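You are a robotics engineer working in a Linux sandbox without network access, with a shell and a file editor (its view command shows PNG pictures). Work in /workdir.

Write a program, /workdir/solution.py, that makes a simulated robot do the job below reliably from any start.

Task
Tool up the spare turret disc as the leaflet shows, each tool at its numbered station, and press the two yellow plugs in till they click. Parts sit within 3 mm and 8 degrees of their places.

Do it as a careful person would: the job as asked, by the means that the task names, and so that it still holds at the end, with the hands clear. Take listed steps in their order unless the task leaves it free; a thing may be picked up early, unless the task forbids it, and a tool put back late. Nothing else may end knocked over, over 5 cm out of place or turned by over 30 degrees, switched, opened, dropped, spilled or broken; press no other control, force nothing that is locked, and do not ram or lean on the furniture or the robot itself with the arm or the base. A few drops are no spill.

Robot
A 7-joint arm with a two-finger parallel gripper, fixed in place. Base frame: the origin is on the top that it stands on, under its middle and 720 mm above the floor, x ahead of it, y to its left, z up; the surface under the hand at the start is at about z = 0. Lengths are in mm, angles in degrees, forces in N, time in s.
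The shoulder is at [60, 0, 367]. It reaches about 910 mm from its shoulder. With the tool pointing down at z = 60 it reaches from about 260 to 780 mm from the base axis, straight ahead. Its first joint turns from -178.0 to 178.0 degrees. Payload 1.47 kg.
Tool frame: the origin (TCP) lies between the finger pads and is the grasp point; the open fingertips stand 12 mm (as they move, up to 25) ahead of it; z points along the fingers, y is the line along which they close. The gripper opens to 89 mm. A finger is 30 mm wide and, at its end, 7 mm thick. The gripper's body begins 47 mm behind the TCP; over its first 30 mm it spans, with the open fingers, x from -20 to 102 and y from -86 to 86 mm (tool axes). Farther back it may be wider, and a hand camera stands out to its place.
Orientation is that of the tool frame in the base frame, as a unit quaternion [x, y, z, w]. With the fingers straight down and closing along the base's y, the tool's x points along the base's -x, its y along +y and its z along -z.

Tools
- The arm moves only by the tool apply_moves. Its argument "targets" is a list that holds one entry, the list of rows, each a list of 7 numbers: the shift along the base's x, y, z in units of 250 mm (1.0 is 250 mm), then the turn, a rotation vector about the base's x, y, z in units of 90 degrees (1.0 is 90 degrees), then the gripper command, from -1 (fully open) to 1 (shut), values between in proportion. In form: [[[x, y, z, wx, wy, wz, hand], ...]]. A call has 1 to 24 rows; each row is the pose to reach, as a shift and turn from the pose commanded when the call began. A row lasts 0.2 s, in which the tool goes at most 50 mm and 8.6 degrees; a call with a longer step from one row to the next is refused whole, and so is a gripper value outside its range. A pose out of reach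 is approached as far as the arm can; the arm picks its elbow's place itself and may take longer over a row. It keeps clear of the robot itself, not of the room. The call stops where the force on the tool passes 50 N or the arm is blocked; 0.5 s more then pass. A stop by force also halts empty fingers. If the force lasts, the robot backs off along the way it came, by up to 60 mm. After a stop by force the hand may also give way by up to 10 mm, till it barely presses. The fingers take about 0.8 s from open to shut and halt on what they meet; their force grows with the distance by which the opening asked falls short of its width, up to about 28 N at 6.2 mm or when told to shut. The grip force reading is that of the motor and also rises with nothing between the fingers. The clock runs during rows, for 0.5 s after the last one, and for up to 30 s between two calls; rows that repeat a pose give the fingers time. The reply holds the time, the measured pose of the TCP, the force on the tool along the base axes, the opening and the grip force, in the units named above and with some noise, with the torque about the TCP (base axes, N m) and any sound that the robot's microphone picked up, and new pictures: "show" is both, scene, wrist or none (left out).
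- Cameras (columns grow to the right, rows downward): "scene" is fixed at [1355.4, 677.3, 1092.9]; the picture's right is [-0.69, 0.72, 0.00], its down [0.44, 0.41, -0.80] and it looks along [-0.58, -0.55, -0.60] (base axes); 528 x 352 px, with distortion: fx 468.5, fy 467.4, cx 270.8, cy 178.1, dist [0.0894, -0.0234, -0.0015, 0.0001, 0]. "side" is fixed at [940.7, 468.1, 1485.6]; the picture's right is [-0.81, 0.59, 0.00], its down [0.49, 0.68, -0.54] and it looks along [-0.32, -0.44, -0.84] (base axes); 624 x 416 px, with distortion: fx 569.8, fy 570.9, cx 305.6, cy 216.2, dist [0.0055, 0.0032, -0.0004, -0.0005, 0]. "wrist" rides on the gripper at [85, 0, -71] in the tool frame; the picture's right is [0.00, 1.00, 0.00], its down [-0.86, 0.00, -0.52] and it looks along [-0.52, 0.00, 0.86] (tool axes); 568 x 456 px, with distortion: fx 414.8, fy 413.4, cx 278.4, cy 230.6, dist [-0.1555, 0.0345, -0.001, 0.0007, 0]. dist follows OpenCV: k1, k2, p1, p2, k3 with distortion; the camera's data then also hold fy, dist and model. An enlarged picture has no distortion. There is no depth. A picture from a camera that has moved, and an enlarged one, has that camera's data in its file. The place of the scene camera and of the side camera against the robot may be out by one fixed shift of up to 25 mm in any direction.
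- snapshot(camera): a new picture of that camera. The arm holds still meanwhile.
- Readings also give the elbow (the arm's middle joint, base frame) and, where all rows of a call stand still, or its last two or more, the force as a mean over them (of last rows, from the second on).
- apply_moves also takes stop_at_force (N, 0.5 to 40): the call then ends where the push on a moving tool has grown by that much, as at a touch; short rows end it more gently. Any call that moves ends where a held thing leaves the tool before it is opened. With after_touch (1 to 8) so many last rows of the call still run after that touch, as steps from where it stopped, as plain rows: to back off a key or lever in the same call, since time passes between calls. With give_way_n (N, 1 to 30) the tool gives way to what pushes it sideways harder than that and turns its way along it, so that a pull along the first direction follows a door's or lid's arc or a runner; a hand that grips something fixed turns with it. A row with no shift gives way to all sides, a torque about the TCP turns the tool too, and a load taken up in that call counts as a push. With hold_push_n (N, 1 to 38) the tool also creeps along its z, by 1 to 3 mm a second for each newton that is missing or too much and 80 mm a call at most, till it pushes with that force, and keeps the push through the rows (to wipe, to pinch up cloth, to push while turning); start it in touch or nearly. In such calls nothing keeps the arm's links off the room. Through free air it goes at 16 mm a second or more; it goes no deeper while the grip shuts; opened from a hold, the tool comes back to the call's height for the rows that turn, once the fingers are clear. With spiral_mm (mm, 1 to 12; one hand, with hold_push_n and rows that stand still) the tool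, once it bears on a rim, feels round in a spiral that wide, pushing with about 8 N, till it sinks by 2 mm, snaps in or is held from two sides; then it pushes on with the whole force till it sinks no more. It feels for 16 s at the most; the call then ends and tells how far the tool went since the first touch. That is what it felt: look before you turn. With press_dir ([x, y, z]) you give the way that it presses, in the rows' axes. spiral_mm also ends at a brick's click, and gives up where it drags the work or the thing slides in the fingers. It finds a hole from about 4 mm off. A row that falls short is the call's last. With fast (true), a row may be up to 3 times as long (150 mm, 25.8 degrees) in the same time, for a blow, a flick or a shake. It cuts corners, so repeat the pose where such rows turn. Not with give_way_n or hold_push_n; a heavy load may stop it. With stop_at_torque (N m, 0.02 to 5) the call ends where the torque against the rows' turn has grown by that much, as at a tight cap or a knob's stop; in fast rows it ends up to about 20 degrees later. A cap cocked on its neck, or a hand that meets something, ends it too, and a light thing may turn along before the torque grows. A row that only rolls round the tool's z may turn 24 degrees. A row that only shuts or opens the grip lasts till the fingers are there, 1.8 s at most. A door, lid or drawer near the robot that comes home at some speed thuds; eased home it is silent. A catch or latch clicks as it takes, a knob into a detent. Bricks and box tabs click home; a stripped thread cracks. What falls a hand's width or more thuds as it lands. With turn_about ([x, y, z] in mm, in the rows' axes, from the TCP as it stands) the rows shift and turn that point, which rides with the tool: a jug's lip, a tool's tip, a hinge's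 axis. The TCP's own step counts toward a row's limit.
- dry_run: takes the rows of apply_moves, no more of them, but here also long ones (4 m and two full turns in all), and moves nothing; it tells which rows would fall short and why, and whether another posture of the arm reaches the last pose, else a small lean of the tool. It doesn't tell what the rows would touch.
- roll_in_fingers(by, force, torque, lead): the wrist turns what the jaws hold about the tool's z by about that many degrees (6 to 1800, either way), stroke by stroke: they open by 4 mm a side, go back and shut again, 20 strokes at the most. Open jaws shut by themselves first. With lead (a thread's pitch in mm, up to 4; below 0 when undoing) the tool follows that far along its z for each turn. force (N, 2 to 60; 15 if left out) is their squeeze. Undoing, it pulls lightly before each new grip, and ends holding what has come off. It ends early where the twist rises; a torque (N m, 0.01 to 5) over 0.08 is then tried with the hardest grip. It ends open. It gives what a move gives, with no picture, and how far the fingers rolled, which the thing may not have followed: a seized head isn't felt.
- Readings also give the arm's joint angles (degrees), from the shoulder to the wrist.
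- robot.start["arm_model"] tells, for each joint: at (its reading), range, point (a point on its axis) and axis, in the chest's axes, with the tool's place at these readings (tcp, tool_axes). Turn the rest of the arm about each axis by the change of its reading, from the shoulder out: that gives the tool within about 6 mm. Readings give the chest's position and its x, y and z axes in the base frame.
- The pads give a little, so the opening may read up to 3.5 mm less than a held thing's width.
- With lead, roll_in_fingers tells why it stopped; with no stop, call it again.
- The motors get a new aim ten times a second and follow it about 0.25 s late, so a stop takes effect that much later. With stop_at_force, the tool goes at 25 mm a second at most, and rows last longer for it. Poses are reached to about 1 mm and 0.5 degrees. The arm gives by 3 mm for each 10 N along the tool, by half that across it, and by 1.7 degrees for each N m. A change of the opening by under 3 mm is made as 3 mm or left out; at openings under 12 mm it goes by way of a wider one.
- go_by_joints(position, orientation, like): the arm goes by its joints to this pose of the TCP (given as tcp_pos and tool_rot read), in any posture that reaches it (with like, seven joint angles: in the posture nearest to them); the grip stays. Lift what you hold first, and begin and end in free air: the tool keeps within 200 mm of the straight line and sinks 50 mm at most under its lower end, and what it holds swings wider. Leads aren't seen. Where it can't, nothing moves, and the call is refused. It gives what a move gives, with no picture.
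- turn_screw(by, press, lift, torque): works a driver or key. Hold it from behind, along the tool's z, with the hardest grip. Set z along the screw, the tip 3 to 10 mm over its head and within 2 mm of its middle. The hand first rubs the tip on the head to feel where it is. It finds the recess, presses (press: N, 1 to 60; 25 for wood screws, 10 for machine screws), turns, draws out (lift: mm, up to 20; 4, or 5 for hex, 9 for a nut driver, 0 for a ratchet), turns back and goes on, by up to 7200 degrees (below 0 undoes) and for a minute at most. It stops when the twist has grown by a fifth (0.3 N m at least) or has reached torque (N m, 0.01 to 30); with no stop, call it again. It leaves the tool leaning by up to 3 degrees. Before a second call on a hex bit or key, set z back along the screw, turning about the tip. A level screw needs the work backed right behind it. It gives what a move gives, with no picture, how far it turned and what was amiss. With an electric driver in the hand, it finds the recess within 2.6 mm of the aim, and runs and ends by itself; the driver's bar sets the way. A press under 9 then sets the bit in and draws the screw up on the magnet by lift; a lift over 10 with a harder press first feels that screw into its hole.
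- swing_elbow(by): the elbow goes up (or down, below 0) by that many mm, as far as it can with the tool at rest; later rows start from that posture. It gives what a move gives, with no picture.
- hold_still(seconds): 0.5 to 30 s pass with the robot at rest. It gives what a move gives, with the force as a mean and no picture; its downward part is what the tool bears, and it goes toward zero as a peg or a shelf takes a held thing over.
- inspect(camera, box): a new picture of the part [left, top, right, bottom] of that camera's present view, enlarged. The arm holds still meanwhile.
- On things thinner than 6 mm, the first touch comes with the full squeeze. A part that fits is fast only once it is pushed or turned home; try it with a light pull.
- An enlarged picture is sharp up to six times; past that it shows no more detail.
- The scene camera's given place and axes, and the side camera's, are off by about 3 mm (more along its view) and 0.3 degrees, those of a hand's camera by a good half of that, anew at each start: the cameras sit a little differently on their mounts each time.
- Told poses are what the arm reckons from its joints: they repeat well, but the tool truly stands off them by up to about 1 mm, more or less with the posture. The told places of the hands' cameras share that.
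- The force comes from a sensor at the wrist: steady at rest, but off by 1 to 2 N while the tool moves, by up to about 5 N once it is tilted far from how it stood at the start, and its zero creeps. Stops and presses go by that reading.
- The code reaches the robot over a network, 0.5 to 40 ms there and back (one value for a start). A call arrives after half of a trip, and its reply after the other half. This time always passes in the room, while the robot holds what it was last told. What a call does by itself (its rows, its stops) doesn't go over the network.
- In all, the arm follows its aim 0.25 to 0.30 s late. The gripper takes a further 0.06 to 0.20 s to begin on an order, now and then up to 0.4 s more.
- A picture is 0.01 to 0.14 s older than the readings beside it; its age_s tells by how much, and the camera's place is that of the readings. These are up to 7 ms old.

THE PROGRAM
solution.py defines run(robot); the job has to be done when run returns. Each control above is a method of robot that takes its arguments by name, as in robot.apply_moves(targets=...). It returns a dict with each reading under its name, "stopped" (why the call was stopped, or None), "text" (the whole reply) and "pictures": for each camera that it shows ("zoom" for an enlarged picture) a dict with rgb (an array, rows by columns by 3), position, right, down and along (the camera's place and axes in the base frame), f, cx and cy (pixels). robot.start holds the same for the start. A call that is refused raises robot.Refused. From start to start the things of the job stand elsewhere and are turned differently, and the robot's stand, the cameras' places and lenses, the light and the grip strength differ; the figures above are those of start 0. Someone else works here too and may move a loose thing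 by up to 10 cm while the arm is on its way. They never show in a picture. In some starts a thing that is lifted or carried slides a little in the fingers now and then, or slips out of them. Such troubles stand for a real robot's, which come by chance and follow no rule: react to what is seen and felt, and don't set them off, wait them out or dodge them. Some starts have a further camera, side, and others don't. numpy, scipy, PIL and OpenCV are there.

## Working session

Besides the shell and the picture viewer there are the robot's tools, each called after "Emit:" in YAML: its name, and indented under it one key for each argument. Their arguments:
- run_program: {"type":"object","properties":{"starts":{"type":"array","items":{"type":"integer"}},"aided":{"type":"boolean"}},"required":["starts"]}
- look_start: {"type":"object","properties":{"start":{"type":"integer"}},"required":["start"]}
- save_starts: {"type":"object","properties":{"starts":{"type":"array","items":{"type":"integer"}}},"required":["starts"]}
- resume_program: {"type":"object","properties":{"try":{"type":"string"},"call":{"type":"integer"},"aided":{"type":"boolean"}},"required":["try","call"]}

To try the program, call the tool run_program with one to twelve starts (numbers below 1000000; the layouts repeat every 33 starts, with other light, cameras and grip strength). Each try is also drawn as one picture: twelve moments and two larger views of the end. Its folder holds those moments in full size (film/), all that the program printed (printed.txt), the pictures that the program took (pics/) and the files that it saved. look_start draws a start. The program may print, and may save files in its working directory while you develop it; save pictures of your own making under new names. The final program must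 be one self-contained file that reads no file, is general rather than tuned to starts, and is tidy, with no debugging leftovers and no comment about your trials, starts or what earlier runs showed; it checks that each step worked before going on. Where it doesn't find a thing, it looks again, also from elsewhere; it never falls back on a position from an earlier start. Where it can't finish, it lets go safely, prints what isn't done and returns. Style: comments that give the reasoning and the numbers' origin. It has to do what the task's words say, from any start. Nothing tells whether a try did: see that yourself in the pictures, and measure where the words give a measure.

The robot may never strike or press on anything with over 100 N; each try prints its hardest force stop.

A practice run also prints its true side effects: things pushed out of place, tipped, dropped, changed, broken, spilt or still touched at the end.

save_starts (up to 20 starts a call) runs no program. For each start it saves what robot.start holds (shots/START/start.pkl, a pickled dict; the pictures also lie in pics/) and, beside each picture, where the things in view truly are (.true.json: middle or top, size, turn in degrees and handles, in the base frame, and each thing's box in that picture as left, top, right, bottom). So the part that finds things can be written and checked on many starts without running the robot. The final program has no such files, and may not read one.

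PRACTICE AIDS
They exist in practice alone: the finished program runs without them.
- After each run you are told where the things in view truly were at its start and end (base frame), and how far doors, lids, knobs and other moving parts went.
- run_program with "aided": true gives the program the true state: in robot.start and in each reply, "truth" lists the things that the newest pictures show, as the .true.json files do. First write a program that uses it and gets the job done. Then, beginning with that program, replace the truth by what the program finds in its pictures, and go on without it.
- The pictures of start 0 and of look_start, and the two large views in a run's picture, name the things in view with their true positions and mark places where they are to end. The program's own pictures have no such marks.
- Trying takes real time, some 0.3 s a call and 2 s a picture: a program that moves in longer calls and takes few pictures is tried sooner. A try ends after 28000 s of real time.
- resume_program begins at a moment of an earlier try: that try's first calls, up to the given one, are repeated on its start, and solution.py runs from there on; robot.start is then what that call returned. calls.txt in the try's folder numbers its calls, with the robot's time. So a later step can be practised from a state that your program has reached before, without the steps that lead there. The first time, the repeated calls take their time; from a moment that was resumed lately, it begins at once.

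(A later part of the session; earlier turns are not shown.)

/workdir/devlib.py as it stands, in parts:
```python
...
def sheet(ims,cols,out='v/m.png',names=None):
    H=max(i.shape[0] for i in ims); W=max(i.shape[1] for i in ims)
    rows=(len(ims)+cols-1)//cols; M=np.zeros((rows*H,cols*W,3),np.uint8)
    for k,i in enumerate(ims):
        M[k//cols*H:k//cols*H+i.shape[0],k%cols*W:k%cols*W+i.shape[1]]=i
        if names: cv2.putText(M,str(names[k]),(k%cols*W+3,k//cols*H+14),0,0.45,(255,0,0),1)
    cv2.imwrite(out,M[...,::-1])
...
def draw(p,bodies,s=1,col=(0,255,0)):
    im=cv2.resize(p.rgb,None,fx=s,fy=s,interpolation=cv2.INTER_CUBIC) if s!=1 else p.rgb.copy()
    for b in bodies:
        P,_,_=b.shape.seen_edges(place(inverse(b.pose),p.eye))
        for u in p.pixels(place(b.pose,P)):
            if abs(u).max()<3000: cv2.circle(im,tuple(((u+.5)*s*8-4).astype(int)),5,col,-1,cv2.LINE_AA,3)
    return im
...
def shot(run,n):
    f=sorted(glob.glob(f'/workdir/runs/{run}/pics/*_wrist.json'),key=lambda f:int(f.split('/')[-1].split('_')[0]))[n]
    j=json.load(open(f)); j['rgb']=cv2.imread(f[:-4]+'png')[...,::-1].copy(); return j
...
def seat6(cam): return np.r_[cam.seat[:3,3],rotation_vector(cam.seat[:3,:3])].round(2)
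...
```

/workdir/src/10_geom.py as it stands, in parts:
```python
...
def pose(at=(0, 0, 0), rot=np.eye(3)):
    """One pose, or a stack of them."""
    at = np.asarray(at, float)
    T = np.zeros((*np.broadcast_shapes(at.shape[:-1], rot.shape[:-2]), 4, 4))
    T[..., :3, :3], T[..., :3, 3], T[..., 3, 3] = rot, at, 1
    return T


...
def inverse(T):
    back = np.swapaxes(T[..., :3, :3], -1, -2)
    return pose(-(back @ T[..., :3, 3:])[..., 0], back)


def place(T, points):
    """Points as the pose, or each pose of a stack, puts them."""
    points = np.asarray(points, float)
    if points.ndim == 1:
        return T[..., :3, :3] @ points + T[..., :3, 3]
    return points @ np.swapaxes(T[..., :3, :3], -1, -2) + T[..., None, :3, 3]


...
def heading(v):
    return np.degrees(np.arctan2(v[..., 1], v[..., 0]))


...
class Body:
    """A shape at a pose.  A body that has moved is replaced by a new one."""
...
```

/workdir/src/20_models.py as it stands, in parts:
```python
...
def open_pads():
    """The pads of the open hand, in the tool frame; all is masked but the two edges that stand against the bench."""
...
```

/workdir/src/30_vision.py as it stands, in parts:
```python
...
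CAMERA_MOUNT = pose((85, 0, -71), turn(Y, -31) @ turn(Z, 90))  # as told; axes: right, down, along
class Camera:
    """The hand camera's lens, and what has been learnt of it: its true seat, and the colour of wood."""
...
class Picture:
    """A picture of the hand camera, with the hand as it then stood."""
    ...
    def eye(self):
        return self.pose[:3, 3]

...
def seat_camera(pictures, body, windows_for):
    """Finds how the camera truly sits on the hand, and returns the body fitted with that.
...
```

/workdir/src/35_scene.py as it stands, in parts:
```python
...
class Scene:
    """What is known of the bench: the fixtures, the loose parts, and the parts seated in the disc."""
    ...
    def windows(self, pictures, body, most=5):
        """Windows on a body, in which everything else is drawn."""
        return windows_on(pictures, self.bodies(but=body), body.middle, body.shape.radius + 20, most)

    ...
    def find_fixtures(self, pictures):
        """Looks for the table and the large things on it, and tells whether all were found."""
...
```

View /workdir/v/m.png

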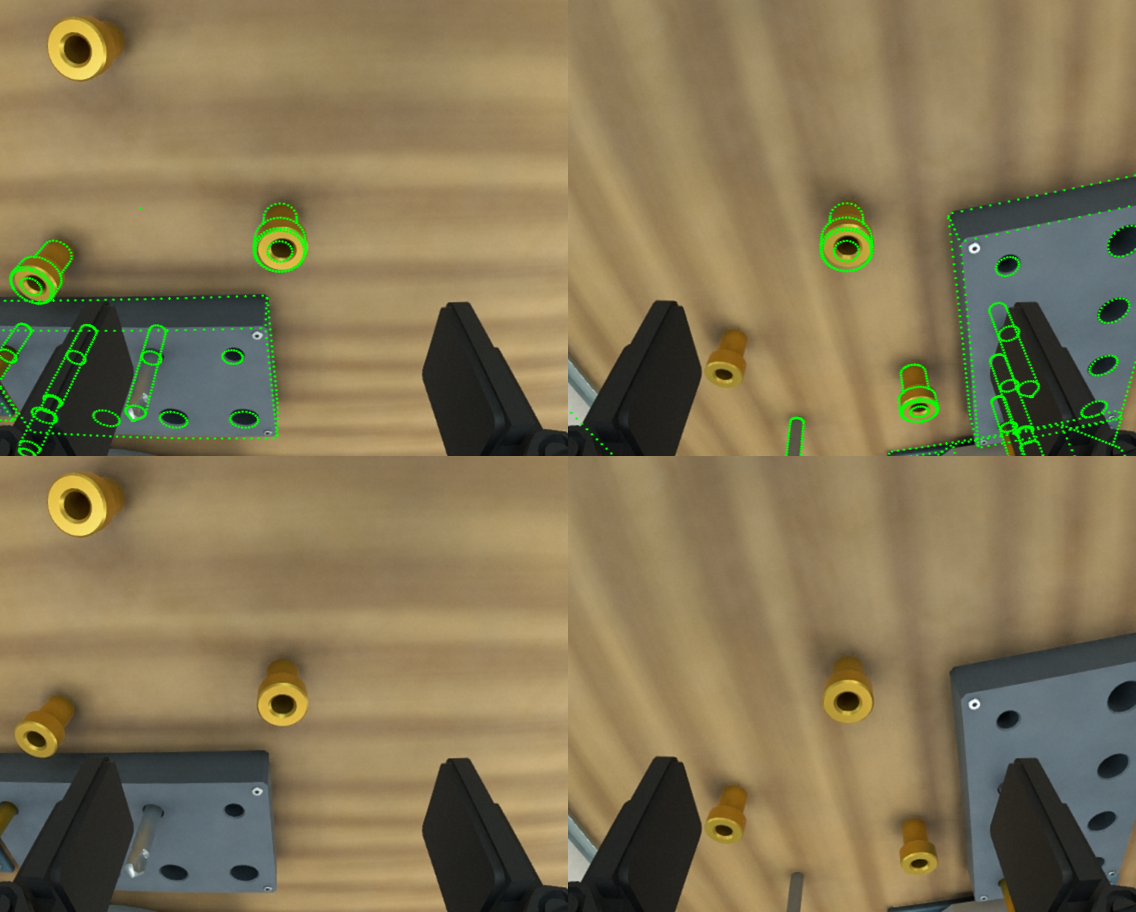

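```bash
cd /workdir && sed -n 1,215p src/60_job.py
```

```text
# ------------------------------------------------------------------- the job

@dataclass(frozen=True)
class Seat:
    """A part's place: the height of its foot when home, and that of the mouth of the hole that it goes in."""
    kind: Kind
    station: int
    foot: float
    mouth: float
    socket: "Seat" = None  # the seat of the part that has that hole; None for the disc itself

    @property
    def depth(self):
        return self.mouth - self.foot

    def __str__(self):
        return f"{self.kind.name} at station {self.station}"


def leaflet_steps():
    """The seats in the leaflet's order; the tool list tells which tool goes where."""
    tools = {5: COUNTERSINK, 1: SPOT_DRILL, 7: TAP, 3: TWIST_DRILL}  # the short ones first
    plugs = [Seat(PLUG, k, 36, DISC_TOP) for k in (4, 8)]
    squares = [Seat(SQUARE, k, 20, DISC_TOP) for k in (2, 6)]
    rounds = [Seat(ROUND, k, 20, DISC_TOP) for k in tools]
    sleeves = [Seat(SLEEVE, holder.station, 58, 84, holder) for holder in rounds]
    return plugs + squares + rounds + sleeves + [Seat(tools[s.station], s.station, 56, 96, s) for s in sleeves]


SEATS = leaflet_steps()


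class Job:
    def __init__(self, robot):
        self.arm, self.scene = Arm(robot), Scene()
        self.random = np.random.default_rng(0)
        self.surveys = 0
        self.setbacks = []  # where parts were when an attempt on them failed
        self.patience = 5  # the attempts that a part gets in one place
        self.pressed = set()  # the seats whose plugs have clicked

    def space(self, but=None):
        """The hand keeps above any part that may have been overlooked (87 mm at the most).  When all
        are accounted for, a part is carried as low as it can be, for it has less far to fall."""
        held = self.arm.held
        known = Counter(body.shape for body in self.scene.bodies() + [held] * bool(held))
        overlooked = any(known[kind] < kind.count for kind in KINDS)
        return Space(self.arm.kinematics, self.scene.bodies(but), 30 if held and not overlooked else 95)

    def go(self, tool, joints=None):
        self.arm.travel(tool, self.arm.kinematics.solve(tool[None], joints)[0][0], self.space())

    # Looking

    def survey(self):
        """Pictures of the whole bench from two arcs high above it, from other places each time."""
        shift = wrap(self.surveys * 137.5) / 12
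        self.surveys += 1
        self.arm.opening = OPEN
        inner = [(way, 400, 600, 15) for way in (-135, -90, -45, 0, 45)]
        outer = [(way, 600, 560, 28) for way in range(50, -131, -30)]
        pictures = []
        for way, radius, height, pitch in inner[1:] + outer + inner[:1]:
            R = hand_rot(way + shift, pitch)
            eye = self.arm.kinematics.shoulder * [1, 1, 0] + turn(Z, way + shift) @ (radius, 0, height)
            self.go(pose(eye - R @ CAMERA_MOUNT[:3, 3], R))
            pictures.append(self.arm.look())
        return pictures

    def study_disc(self, height):
        """Pictures of the disc from three sides."""
        self.arm.opening = OPEN
        above, pictures = self.scene.disc.pose[:3, 3] + height * Z, []
        for side in (-120, 0, 120):
            self.go(pose(above, hand_rot(heading(above - self.arm.kinematics.shoulder) + side)))
            pictures.append(self.arm.look())
        return pictures

    def get_bearings(self):
        """Finds the fixtures, the disc's numbers, the camera's true seat and the parts."""
        scene, pictures = self.scene, []
        self.arm.rise(100)
        for _ in range(3):
            pictures += self.survey()
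            if scene.find_fixtures(pictures):
                break
        if not scene.disc:
            raise Trouble("the turret disc was not found")
        close = self.study_disc(250)
        disc = seat_camera(pictures[::2] + close, scene.disc, lambda: scene.windows(close, scene.disc))
        note("disc z", disc.pose[2, 3]) #dev
        scene.disc, lead = read_numbers(Body(DISC, raised(disc.pose, -disc.pose[2, 3])), close)
        note("disc", scene.disc.pose[:3, 3], heading(scene.disc.pose[:3, 0]), lead, self.arm.camera.seat[:3, 3]) #dev
        if lead < 0.1:  # a clear reading leads by about 0.3
            scene.disc, _ = read_numbers(scene.disc, self.study_disc(200))
        scene.refit_fixtures(pictures + close)
        scene.find_parts(pictures + close, scene.cells(4))
        keep(self, "survey", pictures + close, scene.disc.middle) #dev
        report(self, "survey") #dev

    def look_closely(self, about, reach=100):
        self.arm.opening = OPEN
        pictures = []
        for tool, joints in self.space().viewpoints(about, self.arm.joints, self.random):
            self.go(tool, joints)
            pictures.append(self.arm.look())
        keep(self, "close", pictures, about) #dev
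        if pictures:
            self.scene.revise(pictures, cells_over(about - reach, about + reach, 4))
        self.claim_seats()
        report(self, "close", about, 60) #dev

    def search(self, kind):
        """Looks over the whole bench afresh, and then closely at the grey things, on which steel hardly shows."""
        scene, pictures = self.scene, self.survey()
        keep(self, "search", pictures, self.scene.disc.middle) #dev
        scene.revise(pictures, scene.cells(4))
        report(self, "search") #dev
        for fixture in scene.firm():
            if fixture.shape in (TOOL_RACK, HOLDER_RACK, DISC) and not self.candidates(kind):
                self.look_closely(fixture.middle + 30 * Z, fixture.shape.radius)

    def setbacks_at(self, part):
        return sum(norm((spot - part.middle)[:2]) < 40 for spot in self.setbacks)

    @lru_cache(64)
    def is_urgent(self, part):
        """Whether a part has fallen on the disc, or is so near that the holders to come would hit it or fence it in."""
        def cost_among(more):
            site = Site(Space(self.arm.kinematics, self.scene.firm() + more, 0), part)
            return best_transfer(site, site, np.zeros).cost

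        away = norm((part.middle - self.scene.disc.middle)[:2])
        holders = [self.home(seat) for seat in SEATS if seat.kind in (SQUARE, ROUND) and self.is_due(seat)]
        if away < 125 or away > 230 or not holders:
            return away < 125
        if any(Relief([part], 5).room(place(holder.pose, holder.shape.shell)) < 0 for holder in holders):
            return True
        later = cost_among(holders)
        return later > 6 and later > cost_among([]) + 2

    def candidates(self, kind):
        """The loose parts of a kind, and any other that has to be moved while it can."""
        return [part for part in self.scene.loose
                if (part.shape is kind or self.is_urgent(part)) and self.setbacks_at(part) < self.patience]

    def find(self, kind):
        """The candidate to take next, just seen from close by; None if there is none."""
        def awkwardness(part):
            crowd = sum(norm(other.middle - part.middle) < 80 for other in self.scene.loose)
            doubt = 10 * max(0.5 - part.agreement, 0)
            return 3 * self.setbacks_at(part) + (part.pose[2, 2] < 0.9) + crowd + doubt - 7 * self.is_urgent(part)

        for _ in range(6):
            if not self.candidates(kind):
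                break
            about = min(self.candidates(kind), key=awkwardness).middle
            self.look_closely(about)
            near = [part for part in self.candidates(kind) if norm(part.middle - about) < 40]
            if near:
                return min(near, key=awkwardness)
        return None

    # Keeping track of the seats

    def home(self, seat):
        """The seat's part as it is to be: square holders with the tip outward."""
        T = self.scene.disc.pose @ pose(on_disc(seat.station), turn(Z, 45 * (seat.station - 1)))
        if seat.socket:
            T[:2, 3] = self.scene.seated[seat.socket].pose[:2, 3]
        T[2, 3] = seat.foot
        return Body(seat.kind, T)

    def is_due(self, seat):
        return seat not in self.scene.seated and (not seat.socket or seat.socket in self.scene.seated)

    def claim_seats(self):
        """Counts as seated the loose parts that are seen to be home, within the task's 3 mm and 8 degrees.

        Heights are seen least well, and get 4.5 mm: a part that is so far in its hole slides home by itself.
        """
        for seat in SEATS:
            if self.is_due(seat) and (seat.kind is not PLUG or seat in self.pressed):
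                home = self.home(seat)
                for part in [body for body in self.scene.loose if body.shape is seat.kind]:
                    axes, off = [2] if seat.kind.turned else [0, 2], part.middle - home.middle
                    askew = angle_between(part.pose.T[axes, :3], home.pose.T[axes, :3]).max()
                    if norm(off[:2]) < 2.8 and abs(off[2]) < 4.5 and askew < 6:
                        self.scene.loose.remove(part)
                        self.scene.seated[seat] = home
                        note("claimed", seat) #dev
                        break

    def doubt(self, seat):
        """Takes a seat's part and those in it for loose, till a close look has shown where they are."""
        about = self.scene.seated[seat].middle
        for other in SEATS[SEATS.index(seat):]:
            if other.station == seat.station and other in self.scene.seated:
                self.scene.loose.append(self.scene.seated.pop(other))
        self.look_closely(about)

    def check_seats(self):
        """Looks at the whole disc once more, for a part may have been disturbed since it was seated."""
        pictures = self.study_disc(290)
        keep(self, "final", pictures, self.scene.disc.middle) #dev
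        for seat in SEATS:
            part = self.scene.seated.get(seat)
            if part:
                agreement, _ = agreement_of(part, self.scene.windows(pictures, part))
                note("final", seat, agreement, truth_near(part.pose)) #dev
                if agreement < 0.15:
                    self.doubt(seat)
```

```bash
cd /workdir && for r in runs/03[6-9]_* runs/040_*; do echo "$(basename $r) $(grep -h ' disc ' $r/log.txt 2>/dev/null | head -3 | tr '\n' ' ' | cut -c1-170)"; done; cat t53.py; head -30 runs/040_start115/log.txt | cut -c1-150
```

```text
036_start79  31   45.1 disc z -1.14  31   45.1 disc [299.3 -281.1 0.0] 89.94 0.33 [-1.6 -0.1 -2.7] 
036_start82  31   43.7 disc z -1.54  31   43.7 disc [200.1 -278.9 0.0] 89.95 0.32 [1.4 -1.8 3.0] 
036_start83  31   44.6 disc z -0.74  31   44.6 disc [250.4 -280.5 0.0] 89.90 0.33 [-0.1 0.3 -0.1] 
036_start84  31   43.6 disc z -1.38  31   43.6 disc [299.6 -229.7 0.0] 90.10 0.34 [-0.9 -0.8 0.8] 
036_start85  31   41.8 disc z -1.32  31   41.8 disc [299.8 -279.9 0.0] 89.89 0.33 [1.2 2.2 1.2] 
036_start86  33   50.0 disc z -0.97  33   50.0 disc [410.6 84.2 0.0] 134.79 0.34 [0.2 -1.0 0.9] 
036_start87  31   44.0 disc z -1.30  31   44.0 disc [249.8 -230.1 0.0] 89.89 0.33 [1.4 0.9 -0.0] 
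036_start88  31   44.6 disc z -1.23  31   44.6 disc [300.6 -230.7 0.0] 89.99 0.34 [1.3 0.8 1.5] 
036_start89  33   52.5 disc z -1.11  33   52.5 disc [409.2 85.0 0.0] 135.13 0.33 [1.6 -1.2 -0.0] 
036_start90  31   43.5 disc z -1.28  31   43.5 disc [300.2 -279.8 0.0] 89.91 0.34 [-2.0 1.8 0.3] 
036_start91  33   54.1 disc z -0.71  33   54.1 disc [410.9 84.5 0.0] 134.85 0.34 [0.5 1.0 2.7] 
037_start100 
037_start101 
037_start102 
037_start103 
037_start104 
037_start105 
037_start106 
037_start107 
037_start108 
037_start109 
037_start110 
038_start111 
038_start112 
038_start113 
038_start114 
038_start115 
038_start116 
038_start117 
038_start118 
038_start119 
038_start120 
038_start121 
039_start122 
039_start123 
039_start124 
039_start125 
039_start126 
039_start127 
039_start128 
039_start129 
039_start130 
039_start131 
039_start132 
040_start115  31   44.8 disc z -2.65  31   44.8 disc [200.0 -277.7 0.0] 89.93 0.24 [0.4 -0.6 -2.4] 
040_start124  32   46.4 disc z -1.68  32   46.4 disc [409.2 85.8 0.0] 135.31 0.33 [0.3 1.0 2.8] 
040_start125  31   43.5 disc z -1.60  31   43.5 disc [348.9 -229.8 0.0] 89.82 0.34 [0.7 1.5 2.5] 
040_start127  31   44.5 disc z -1.35  31   44.5 disc [349.7 -279.2 0.0] 90.08 0.33 [-0.4 -0.1 -2.1] 
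040_start128  31   43.0 disc z -1.38  31   43.0 disc [300.0 -280.1 0.0] 89.89 0.34 [-1.1 1.1 -0.2] 
040_start131  31   43.4 disc z -1.21  31   43.4 disc [300.0 -280.5 0.0] 90.13 0.34 [1.9 1.0 -3.0] 
from devlib import *
def bearings(run):
    cam=Camera(shot(run,0)); pics=[Picture(cam,shot(run,k),89) for k in range(1,13)]
    sc=Scene(); print(sc.find_fixtures(pics))
    close=[Picture(cam,shot(run,k),89) for k in range(13,16)]
    disc = seat_camera(pics[::2] + close, sc.disc, lambda: sc.windows(close, sc.disc))
    sc.disc, lead = read_numbers(Body(DISC, raised(disc.pose, -disc.pose[2, 3])), close)
    sc.refit_fixtures(pics + close); sc.find_parts(pics + close, sc.cells(4))
    return sc,pics+close,cam
if __name__=='__main__':
    sc,pics,cam=bearings(sys.argv[1])
    for b in sc.fixtures[2:]: print([k for k,v in SHAPES.items() if v is b.shape],fmt(b.pose[:3,3]),heading(b.pose[:3,0]).round(1))
    for b in sc.loose: print(b.shape.name,fmt(b.middle),int(angle_between(b.pose[:3,2],Z)),fmt(b.note))
    sheet([cv2.resize(draw(p,sc.loose),None,fx=.8,fy=.8,interpolation=cv2.INTER_AREA) for p in pics[:12]],4)
 25   31.6 fixture alu 0.49 [201.0 -275.8] 90.02
 25   31.6 fixture orange 0.38 [483.7 -245.6] -179.89
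 25   31.6 fixture slate 0.45 [-61.8 -247.0] 0.17
 25   31.6 fixture paper 0.51 [387.7 -526.6] -4.37
 25   31.6 fixture paper 0.45 [-26.9 -643.0] 0.72
 31   44.8 disc z -2.65
 31   44.8 disc [200.0 -277.7 0.0] 89.93 0.24 [0.4 -0.6 -2.4]
 31   44.8 kept 1 survey pics [1, 2, 3, 4, 5, 6, 7, 8, 9, 10, 11, 12, 13, 14, 15]
 31   44.8     survey sleeve [ 209 -141   19] e[3.1 3.2 0.3] T0/0 dy0 (1891.75 0.78 0.49)
 31   44.8 ==== plug at station 4
 35   81.3 kept 2 close pics [16, 17]
 35   81.3     close plug [ 518 -290   39] e[-0.8 2.1 -4.3] T0/0 dy0 (870.03 0.78 0.77)
 35   81.3 direct 1.50
 35   81.3 grasp 18 [0.0 0.0 46.2] lean 0.00 0.00 gap 36.00 36.00 short 0.00 [-32 38 0 111 0 31 -1] [-77 12 0 153 0 14 -2]
 37   85.1 kept 3 hover pics [18]
 37   85.1 hover [-0.1 -0.4 0.0] 0.75 0.99 611.63 yellow[518.0, -290.0, 39.0] y180 T0
 40   90.5 gap 17.90 [0.5 -0.0 0.4]
 44   95.5 kept 4 held pics [19]
 44   95.5 held (0.68 (0.67 551.29)) choice 0 1.00 moved [-0.1 0.4 0.6] -0.41 ERR [0.0 1.0 -0.7] T0/0
 44   95.5 hole [-0.2 -0.8 -0.0] (0.82 24729.67)
 46   97.0 kept 5 held pics [20]
 46   97.0 held (0.70 (0.58 445.88)) choice 0 1.00 moved [0.0 -0.1 0.0] 0.20 ERR [0.0 1.4 -1.5] T0/1
 46   97.0 hole [0.2 -0.8 -0.0] (0.76 21599.10)
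 47   98.0 aim [1.2 -0.2] short 0.00 
 48   99.7 left 9.63 yellow[136.0, -344.0, 79.0] y136 T1
 50  102.2 feel 5.17 False
 51  104.6 feel -5.64 False
 55  107.9 kept 6 held pics [21]
 55  107.9 held (0.77 (0.64 475.00)) choice 0 1.00 moved [-0.1 0.1 -0.0] -0.19 ERR [-0.5 0.7 -1.6] T0/0
 55  107.9 hole [-0.2 -0.8 -0.0] (0.80 23668.99)
```

```bash
cd /workdir && cat > t54.py <<'E'
from devlib import *
run=sys.argv[1]
cam=Camera(shot(run,0)); pics=[Picture(cam,shot(run,k),89) for k in range(1,13)]
sc=Scene(); print(sc.find_fixtures(pics)); print(sc.disc.pose[:3,3])
close=[Picture(cam,shot(run,k),89) for k in range(13,16)]
_fe=fit_edges
def fit_edges(*a,**k):
    r=_fe(*a,**k); print('  fit',round(r[1],2),round(r[2]),seat6(cam),r[0].pose[:3,3].round(1)); return r
import devlib; devlib.fit_edges=fit_edges
disc = seat_camera(pics[::2] + close, sc.disc, lambda: sc.windows(close, sc.disc))
sheet([draw(p,[disc,Body(open_pads(),p.hand.pose)],2) for p in close],2)
E
python3 t54.py 040_start115
```

```text
True
[ 200.9795488  -275.80492175    0.        ]
  fit 0.82 29 [-1.1  -3.08 -6.15  0.    0.    0.  ] [  60.3 -336.4  509.8]
  fit 0.92 30 [-0.21 -2.2  -3.7   0.    0.    0.  ] [396.3  -0.1 509.5]
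  fit 0.91 30 [ 0.68 -1.28 -1.29  0.    0.    0.  ] [420.2 427.3 457.3]
  fit 0.91 29 [-0.08 -2.04 -3.32  0.    0.    0.  ] [610.2 -96.7 457.9]
  fit 0.83 46 [-1.31 -3.25 -6.79  0.    0.    0.  ] [ 251.9 -523.7  457.5]
  fit 0.53 32 [-4.65  3.94 11.65  0.    0.    0.  ] [-298.1 -427.1  457.8]
  fit 0.84 54 [ 0.39 -1.36 -2.11  0.    0.    0.  ] [ 201.4 -276.   250.5]
  fit 0.85 55 [ 0.37 -1.23 -2.13  0.    0.    0.  ] [ 201.8 -275.4  250. ]
  fit 0.9 58 [ 0.41 -1.19 -2.22  0.    0.    0.  ] [ 201.3 -276.9  251. ]
  fit 0.95 59 [ 0.37 -1.25 -2.13  0.    0.    0.  ] [  60.3 -336.4  509.8]
  fit 0.94 61 [ 0.41 -1.24 -2.14  0.    0.    0.  ] [396.3  -0.1 509.5]
  fit 0.96 61 [ 0.4  -1.25 -2.16  0.    0.    0.  ] [420.2 427.3 457.3]
  fit 0.58 31 [ 1.81 -2.36 -6.21  0.    0.    0.  ] [610.2 -96.7 457.9]
  fit 0.95 32 [ 0.92 -1.49 -3.75  0.    0.    0.  ] [ 251.9 -523.7  457.5]
  fit 0.93 36 [ 0.27 -0.86 -1.89  0.    0.    0.  ] [-298.1 -427.1  457.8]
  fit 0.85 28 [ 0.77 -1.34 -3.46  0.    0.    0.  ] [ 201.4 -276.   250.5]
  fit 0.94 31 [-0.11 -0.51 -0.92  0.    0.    0.  ] [ 201.8 -275.4  250. ]
  fit 0.44 28 [3.6  1.71 6.96 0.   0.   0.  ] [ 201.3 -276.9  251. ]
  fit 0.96 61 [ 0.39 -1.29 -2.1   0.    0.    0.  ] [  60.3 -336.4  509.8]
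  fit 0.94 61 [ 0.42 -1.27 -2.12  0.    0.    0.  ] [396.3  -0.1 509.5]
  fit 0.96 61 [ 0.4  -1.28 -2.17  0.    0.    0.  ] [420.2 427.3 457.3]
  fit 0.95 61 [ 0.39 -1.28 -2.1   0.    0.    0.  ] [610.2 -96.7 457.9]
  fit 0.96 61 [ 0.39 -1.26 -2.14  0.    0.    0.  ] [ 251.9 -523.7  457.5]
  fit 0.94 60 [ 0.4  -1.28 -2.1   0.    0.    0.  ] [-298.1 -427.1  457.8]
  fit 0.83 53 [ 0.39 -1.36 -2.11  0.    0.    0.  ] [ 201.4 -276.   250.5]
  fit 0.87 56 [ 0.37 -1.22 -2.12  0.    0.    0.  ] [ 201.8 -275.4  250. ]
  fit 0.89 57 [ 0.41 -1.18 -2.24  0.    0.    0.  ] [ 201.3 -276.9  251. ]
  fit 0.6 603 [ 0.42 -0.62 -2.37  0.31 -0.03 -0.04] [ 200.  -277.7   -2.7]
```

View /workdir/v/m.png

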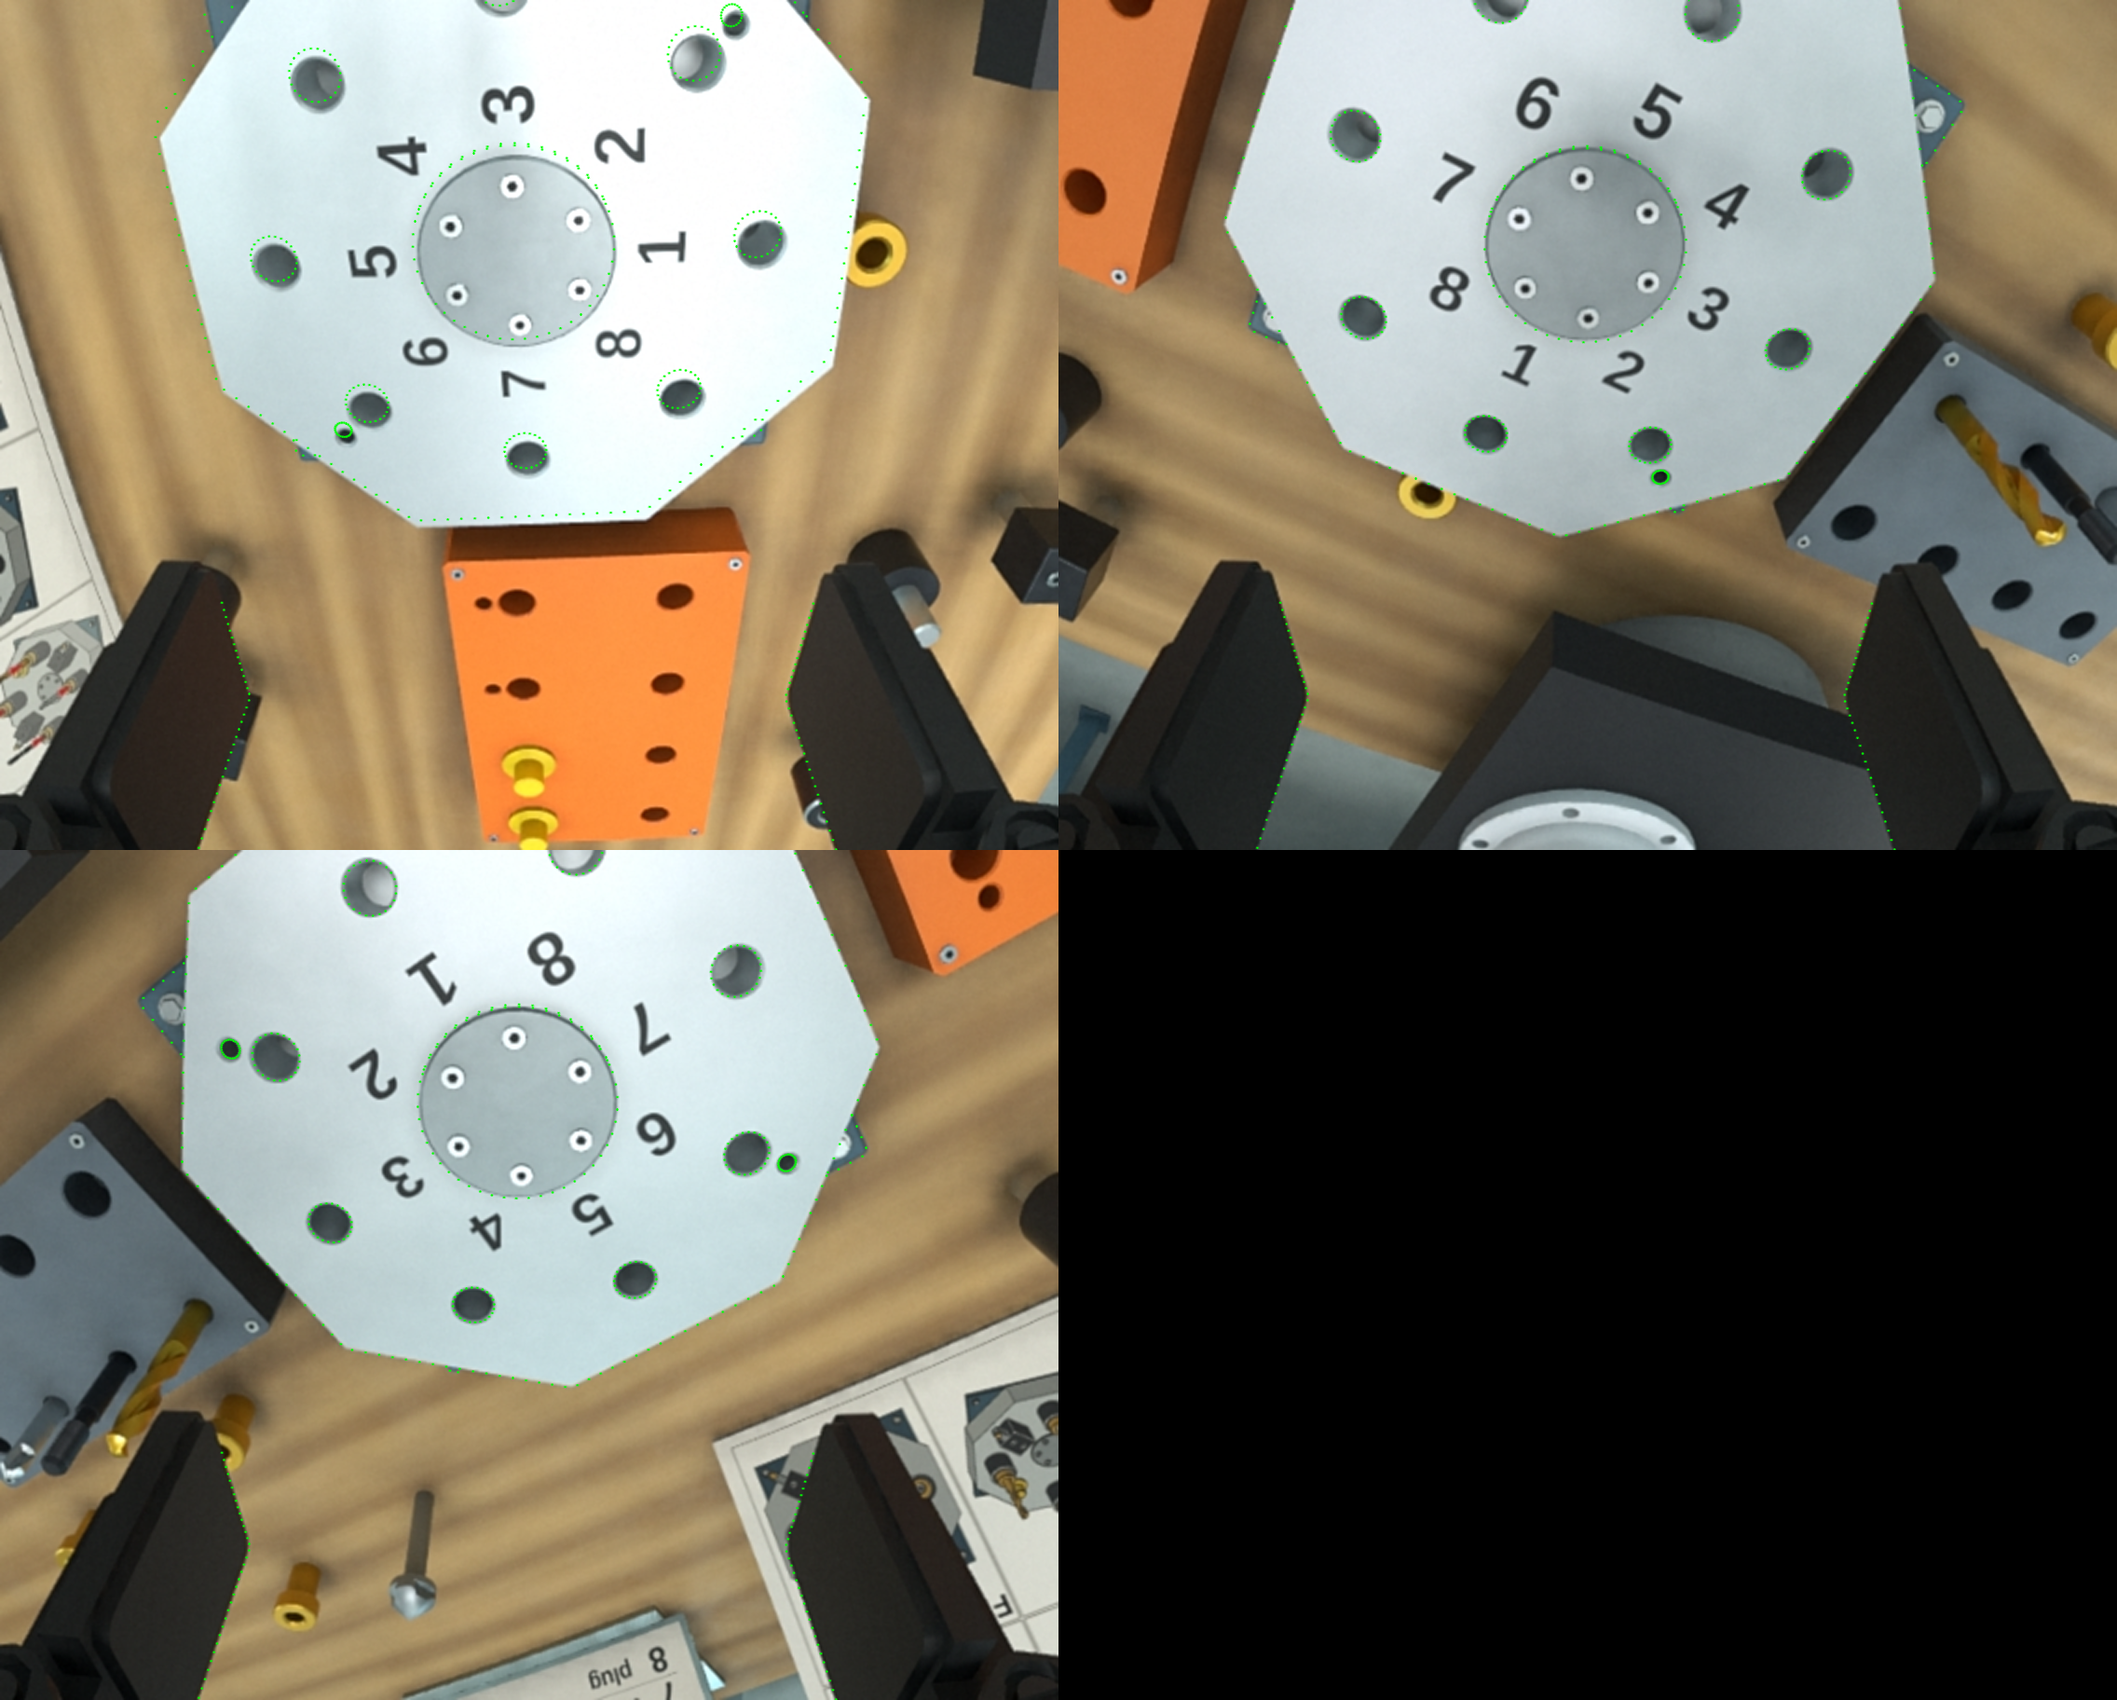

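```bash
cd /workdir && cat > t55.py <<'E'
from devlib import *
run=sys.argv[1]
cam=Camera(shot(run,0)); pics=[Picture(cam,shot(run,k),89) for k in range(1,13)]
sc=Scene(); print(sc.find_fixtures(pics)); print(sc.disc.pose[:3,3])
close=[Picture(cam,shot(run,k),89) for k in range(13,16)]
disc = seat_camera(pics[::2] + close, sc.disc, lambda: sc.windows(close, sc.disc))
tips, tilts = place(inverse(CAMERA_MOUNT), (-15, 0, 10)), np.zeros((6, 6))
tilts[:, 3:] = 0.3 * np.vstack([np.radians(np.cross(tips, np.eye(3))).T, np.eye(3)])
for p in close:
    b,m,_=fit_edges(disc,sc.windows([p],sc.disc),(3,3,3,0,0,2),(10,8,6,4,3,2,2)); print(b.pose[:3,3].round(2),heading(b.pose[:3,0]).round(2),round(m,2))
s0=cam.seat.copy()
for k in (1,2,3):
  for reaches in ((10,8,6,4,3,2,2),(16,12,10,10,8,8,6,4,3,2,2)):
    cam.seat=s0.copy()
    b,m,_=fit_edges(disc,sc.windows(close,sc.disc),(3,3,1,0,0,2),reaches,k*tilts); print(k,b.pose[:3,3].round(2),round(m,2),seat6(cam))
E
python3 t55.py 040_start115; python3 t55.py 040_start124; cat runs/040_start115/calls.txt | sed -n 24,33p | cut -c1-200
```

```text
True
[ 200.9795488  -275.80492175    0.        ]
[ 203.3  -276.48   -1.86] 89.75 0.81
[ 199.93 -277.78   -2.77] 89.86 0.88
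[ 199.86 -277.79   -2.87] 89.96 0.84
1 [ 199.95 -277.74   -2.8 ] 0.59 [ 0.39 -0.59 -2.38  0.33 -0.02 -0.06]
1 [ 199.96 -277.74   -2.79] 0.59 [ 0.39 -0.58 -2.38  0.33 -0.02 -0.06]
2 [ 199.95 -277.74   -2.8 ] 0.59 [ 0.32 -0.59 -2.38  0.33  0.   -0.09]
2 [ 199.96 -277.74   -2.8 ] 0.59 [ 0.31 -0.58 -2.38  0.33  0.   -0.09]
3 [ 199.96 -277.75   -2.79] 0.59 [ 0.19 -0.59 -2.38  0.33  0.04 -0.15]
3 [ 199.97 -277.74   -2.8 ] 0.59 [ 0.21 -0.59 -2.38  0.33  0.04 -0.14]
True
[410.65256029  86.15793038   0.        ]
[409.16  85.95  -1.78] 135.23 0.83
[409.25  85.76  -1.73] 135.37 0.84
[409.13  85.68  -1.76] 135.33 0.84
1 [409.16  85.76  -1.73] 0.84 [ 0.28  1.02  2.82  0.08  0.   -0.  ]
1 [409.16  85.76  -1.73] 0.84 [ 0.28  1.02  2.82  0.08  0.   -0.  ]
2 [409.17  85.76  -1.73] 0.84 [ 0.26  1.02  2.82  0.08  0.01 -0.01]
2 [409.16  85.76  -1.73] 0.84 [ 0.27  1.02  2.82  0.08  0.01 -0.01]
3 [409.17  85.77  -1.74] 0.84 [ 0.25  1.02  2.82  0.08  0.01 -0.01]
3 [409.16  85.76  -1.73] 0.84 [ 0.27  1.02  2.82  0.08  0.01 -0.01]
24 31.6 s go_by_joints
25 31.6 s snapshot
26 38.1 s apply_moves
27 38.1 s snapshot
28 40.6 s go_by_joints
29 40.6 s snapshot
30 44.8 s apply_moves
31 44.8 s snapshot
32 77.7 s apply_moves
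33 77.7 s snapshot
```

```bash
cd /workdir && cat src/90_dev.py | head -80; ls runs/040_start115; cat runs/040_start115/pics/013_wrist.json 2>/dev/null || ls runs/040_start115/pics | head -40
```

```text
# ---- development recorder (not in the final program)
import pickle, time, traceback, os
WATCHDOG = 2200; _LOG = None; _STATE = dict(t=0, truth={}, n=0, calls=0, t0=time.time())
SH = {'round': ROUND, 'brass': SLEEVE, 'spot': SPOT_DRILL, 'twist': TWIST_DRILL, 'countersink': COUNTERSINK, 'thread': TAP, 'square': SQUARE, 'yellow': PLUG}
SHAPES = dict(MOUNT=MOUNT, DISC=DISC, HOLDER_RACK=HOLDER_RACK, TOOL_RACK=TOOL_RACK, LEAFLET=LEAFLET, TOOL_LIST=TOOL_LIST, **{k.name: k for k in KINDS})
def _fmt(a):
    if isinstance(a, np.ndarray): return '[' + ' '.join(('%.0f' if a.size == 7 else '%.1f') % v for v in a.ravel()) + ']'
    if isinstance(a, (float, np.floating)): return '%.2f' % a
    if isinstance(a, tuple): return '(' + ' '.join(map(_fmt, a)) + ')'
    return str(a)
def note(*args):
    if _LOG: print('%3d %6.1f' % (_STATE['calls'], _STATE['t']), *map(_fmt, args), file=_LOG, flush=True)
def truth_near(T):
    th = [t for t in _STATE.get('last', []) if t['name'].split()[0] in SH and norm((np.array(t['centre']) - T[:3, 3])[:2]) < 30]
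    return ' '.join('%s%s y%d T%d' % (t['name'][:6], t['centre'], t['yaw'], t['tilt']) for t in th)
def truth_error(b):
    th = [t for t in _STATE.get('last', []) if SH.get(t['name'].split()[0]) is b.shape and norm(b.middle - t['centre']) < 30]
    return ' '.join('%s T%d/%d' % (_fmt(b.middle - t['centre']), angle_between(b.pose[:3, 2], Z), t['tilt']) for t in th)
def _pack(b):
    name = [k for k, v in SHAPES.items() if v is b.shape]
    return (name[0] if name else b.shape.corners.max(0), b.pose)
def keep(job, tag, pictures, about):
    if not _LOG: return
    sc = job.scene; _STATE['n'] += 1
    d = dict(tag=tag, about=about, seat=job.arm.camera.seat, wood=np.median(job.arm.camera.woods, axis=0), shots=[(p.number, p.gap) for p in pictures], fixtures=[_pack(b) for b in sc.fixtures], disc=sc.disc and sc.disc.pose,
             loose=[_pack(b) for b in sc.loose], seated=[_pack(b) for b in sc.seated.values()], held=job.arm.held and _pack(job.arm.held), truth=list(_STATE['truth'].values()), tool=job.arm.tool, joints=job.arm.joints, calls=_STATE['calls'])
    os.makedirs('kept', exist_ok=True); pickle.dump(d, open('kept/%03d_%s.pkl' % (_STATE['n'], tag), 'wb'))
    note('kept', _STATE['n'], tag, 'pics', [p.number for p in pictures])
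def compare(loose, th, allp=False):
    out = []; left = list(loose)
    for t in th:
        S = SH.get(t['name'].split()[0])
        if S is None: continue
        b = min(left, key=lambda b: norm(b.middle - t['centre']), default=None)
        if b is None or norm(b.middle - t['centre']) > 35: out.append('MISSING %s %s T%d' % (S.name, t['centre'], t['tilt'])); continue
        left.remove(b); tilt = angle_between(b.pose[:3, 2], Z); e = b.middle - t['centre']
        dy = 0 if S.turned or t['tilt'] > 20 else wrap(heading(b.pose[:3, 0]) - t['yaw'])
        if allp or b.shape is not S or norm(e) > 3.5 or abs(tilt - t['tilt']) > 9 or abs(dy) > 6:
            out.append('%s%s %s e%s T%d/%d dy%.0f %s' % ('' if b.shape is S else 'WRONG ' + b.shape.name + ' for ', S.name, np.int_(t['centre']), _fmt(e), tilt, t['tilt'], dy, _fmt(getattr(b, 'note', 0))))
    return out + ['EXTRA %s %s T%d %s' % (b.shape.name, _fmt(b.middle), angle_between(b.pose[:3, 2], Z), _fmt(getattr(b, 'note', 0))) for b in left]
def report(job, tag, about=np.zeros(3), reach=9999):
    sc = job.scene; near = lambda p: norm((p - about)[:2]) < reach
    B = [b for b in sc.loose + list(sc.seated.values()) if near(b.middle)]
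    for line in compare(B, [t for t in _STATE['truth'].values() if near(np.array(t['centre']))], reach < 999): note('   ', tag, line)
class _Recorder:
    def __init__(s, robot): s.r = robot; s.start = robot.start; s.Refused = robot.Refused
    def __getattr__(s, name):
        def call(**kw):
            if _STATE['t'] > WATCHDOG: raise SystemError('watchdog')
            r = getattr(s.r, name)(**kw); _STATE['calls'] += 1; _STATE['t'] = r.get('time', _STATE['t'])
            if r.get('truth') and r.get('pictures'):
                _STATE['last'] = r['truth']
                if _STATE.get('moved'): _STATE['truth'] = {}; _STATE['moved'] = False
                for t in r['truth']: _STATE['truth'][t['name'], tuple(np.int_(t['centre']) // 6)] = t
            if name == 'go_by_joints': print('%3d %6.1f' % (_STATE['calls'], _STATE['t']), 'joints', _fmt(np.array(kw['like'])), _fmt(np.array(r['joint angles'])), _fmt(np.array(r['tcp_pos']) - kw['position']), r['stopped'] or '', file=_STATE['moves'], flush=True)
            if name == 'apply_moves':
                opts = {k: v for k, v in kw.items() if k != 'targets'}; rows = np.array(kw['targets'][0])
                if rows[0, 6] > 0.99: _STATE['moved'] = True
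                extra = [l for l in r['text'].split('\n') if l.split(':')[0] not in ('time', 'tcp_pos', 'tool_rot', 'wrist_force', 'moment', 'finger_gap', 'grasp_force', 'joint angles', 'elbow', 'chest position', 'chest axes', 'mean force', "joints allow a turn about the tool's z of")]
                print('%3d %6.1f' % (_STATE['calls'], _STATE['t']), len(rows), _fmt(rows[-1, :3] * 250), _fmt(rows[-1, 3:6] * 90), opts or '', '->', r['tcp_pos'], r['wrist_force'], r['finger_gap'], _fmt(np.array(r['joint angles'])), *extra, file=_STATE['moves'], flush=True)
                if extra and not (len(extra) == 1 and ('as much as was asked' in extra[0] or 'stops so far' in extra[0])): note('  ..', *extra)
            return r
        return call
_look = Arm.look
def _look_dev(self):
    p = _look(self); _STATE['pics'] = p.number = _STATE.get('pics', 0) + 1; p.gap = self.gap
    return p
Arm.look = _look_dev
_run = run
def run(robot):
    global _LOG
    _LOG = open('log.txt', 'w'); _STATE['moves'] = open('moves.txt', 'w')
    try: _run(_Recorder(robot))
    except Exception:
        note('CRASH', traceback.format_exc()); print(traceback.format_exc()[-600:])
    import resource
    note('end: real', time.time() - _STATE['t0'], 'cpu', time.process_time(), 'MB', resource.getrusage(0).ru_maxrss // 1024)
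calls.txt
film
film.png
kept
log.txt
moves.txt
pics
printed.txt
solution.py
{"position": [447.8, 459.5, 559.6], "right": [0.7614, -0.6483, -0.0008], "down": [-0.6472, -0.7601, 0.059], "along": [-0.0389, -0.0443, -0.9983], "f": 414.8, "cx": 278.4, "cy": 230.6, "fy": 413.4, "dist": [-0.1555, 0.0345, -0.001, 0.0007, 0], "model": "radial", "age_s": 0.04}
```

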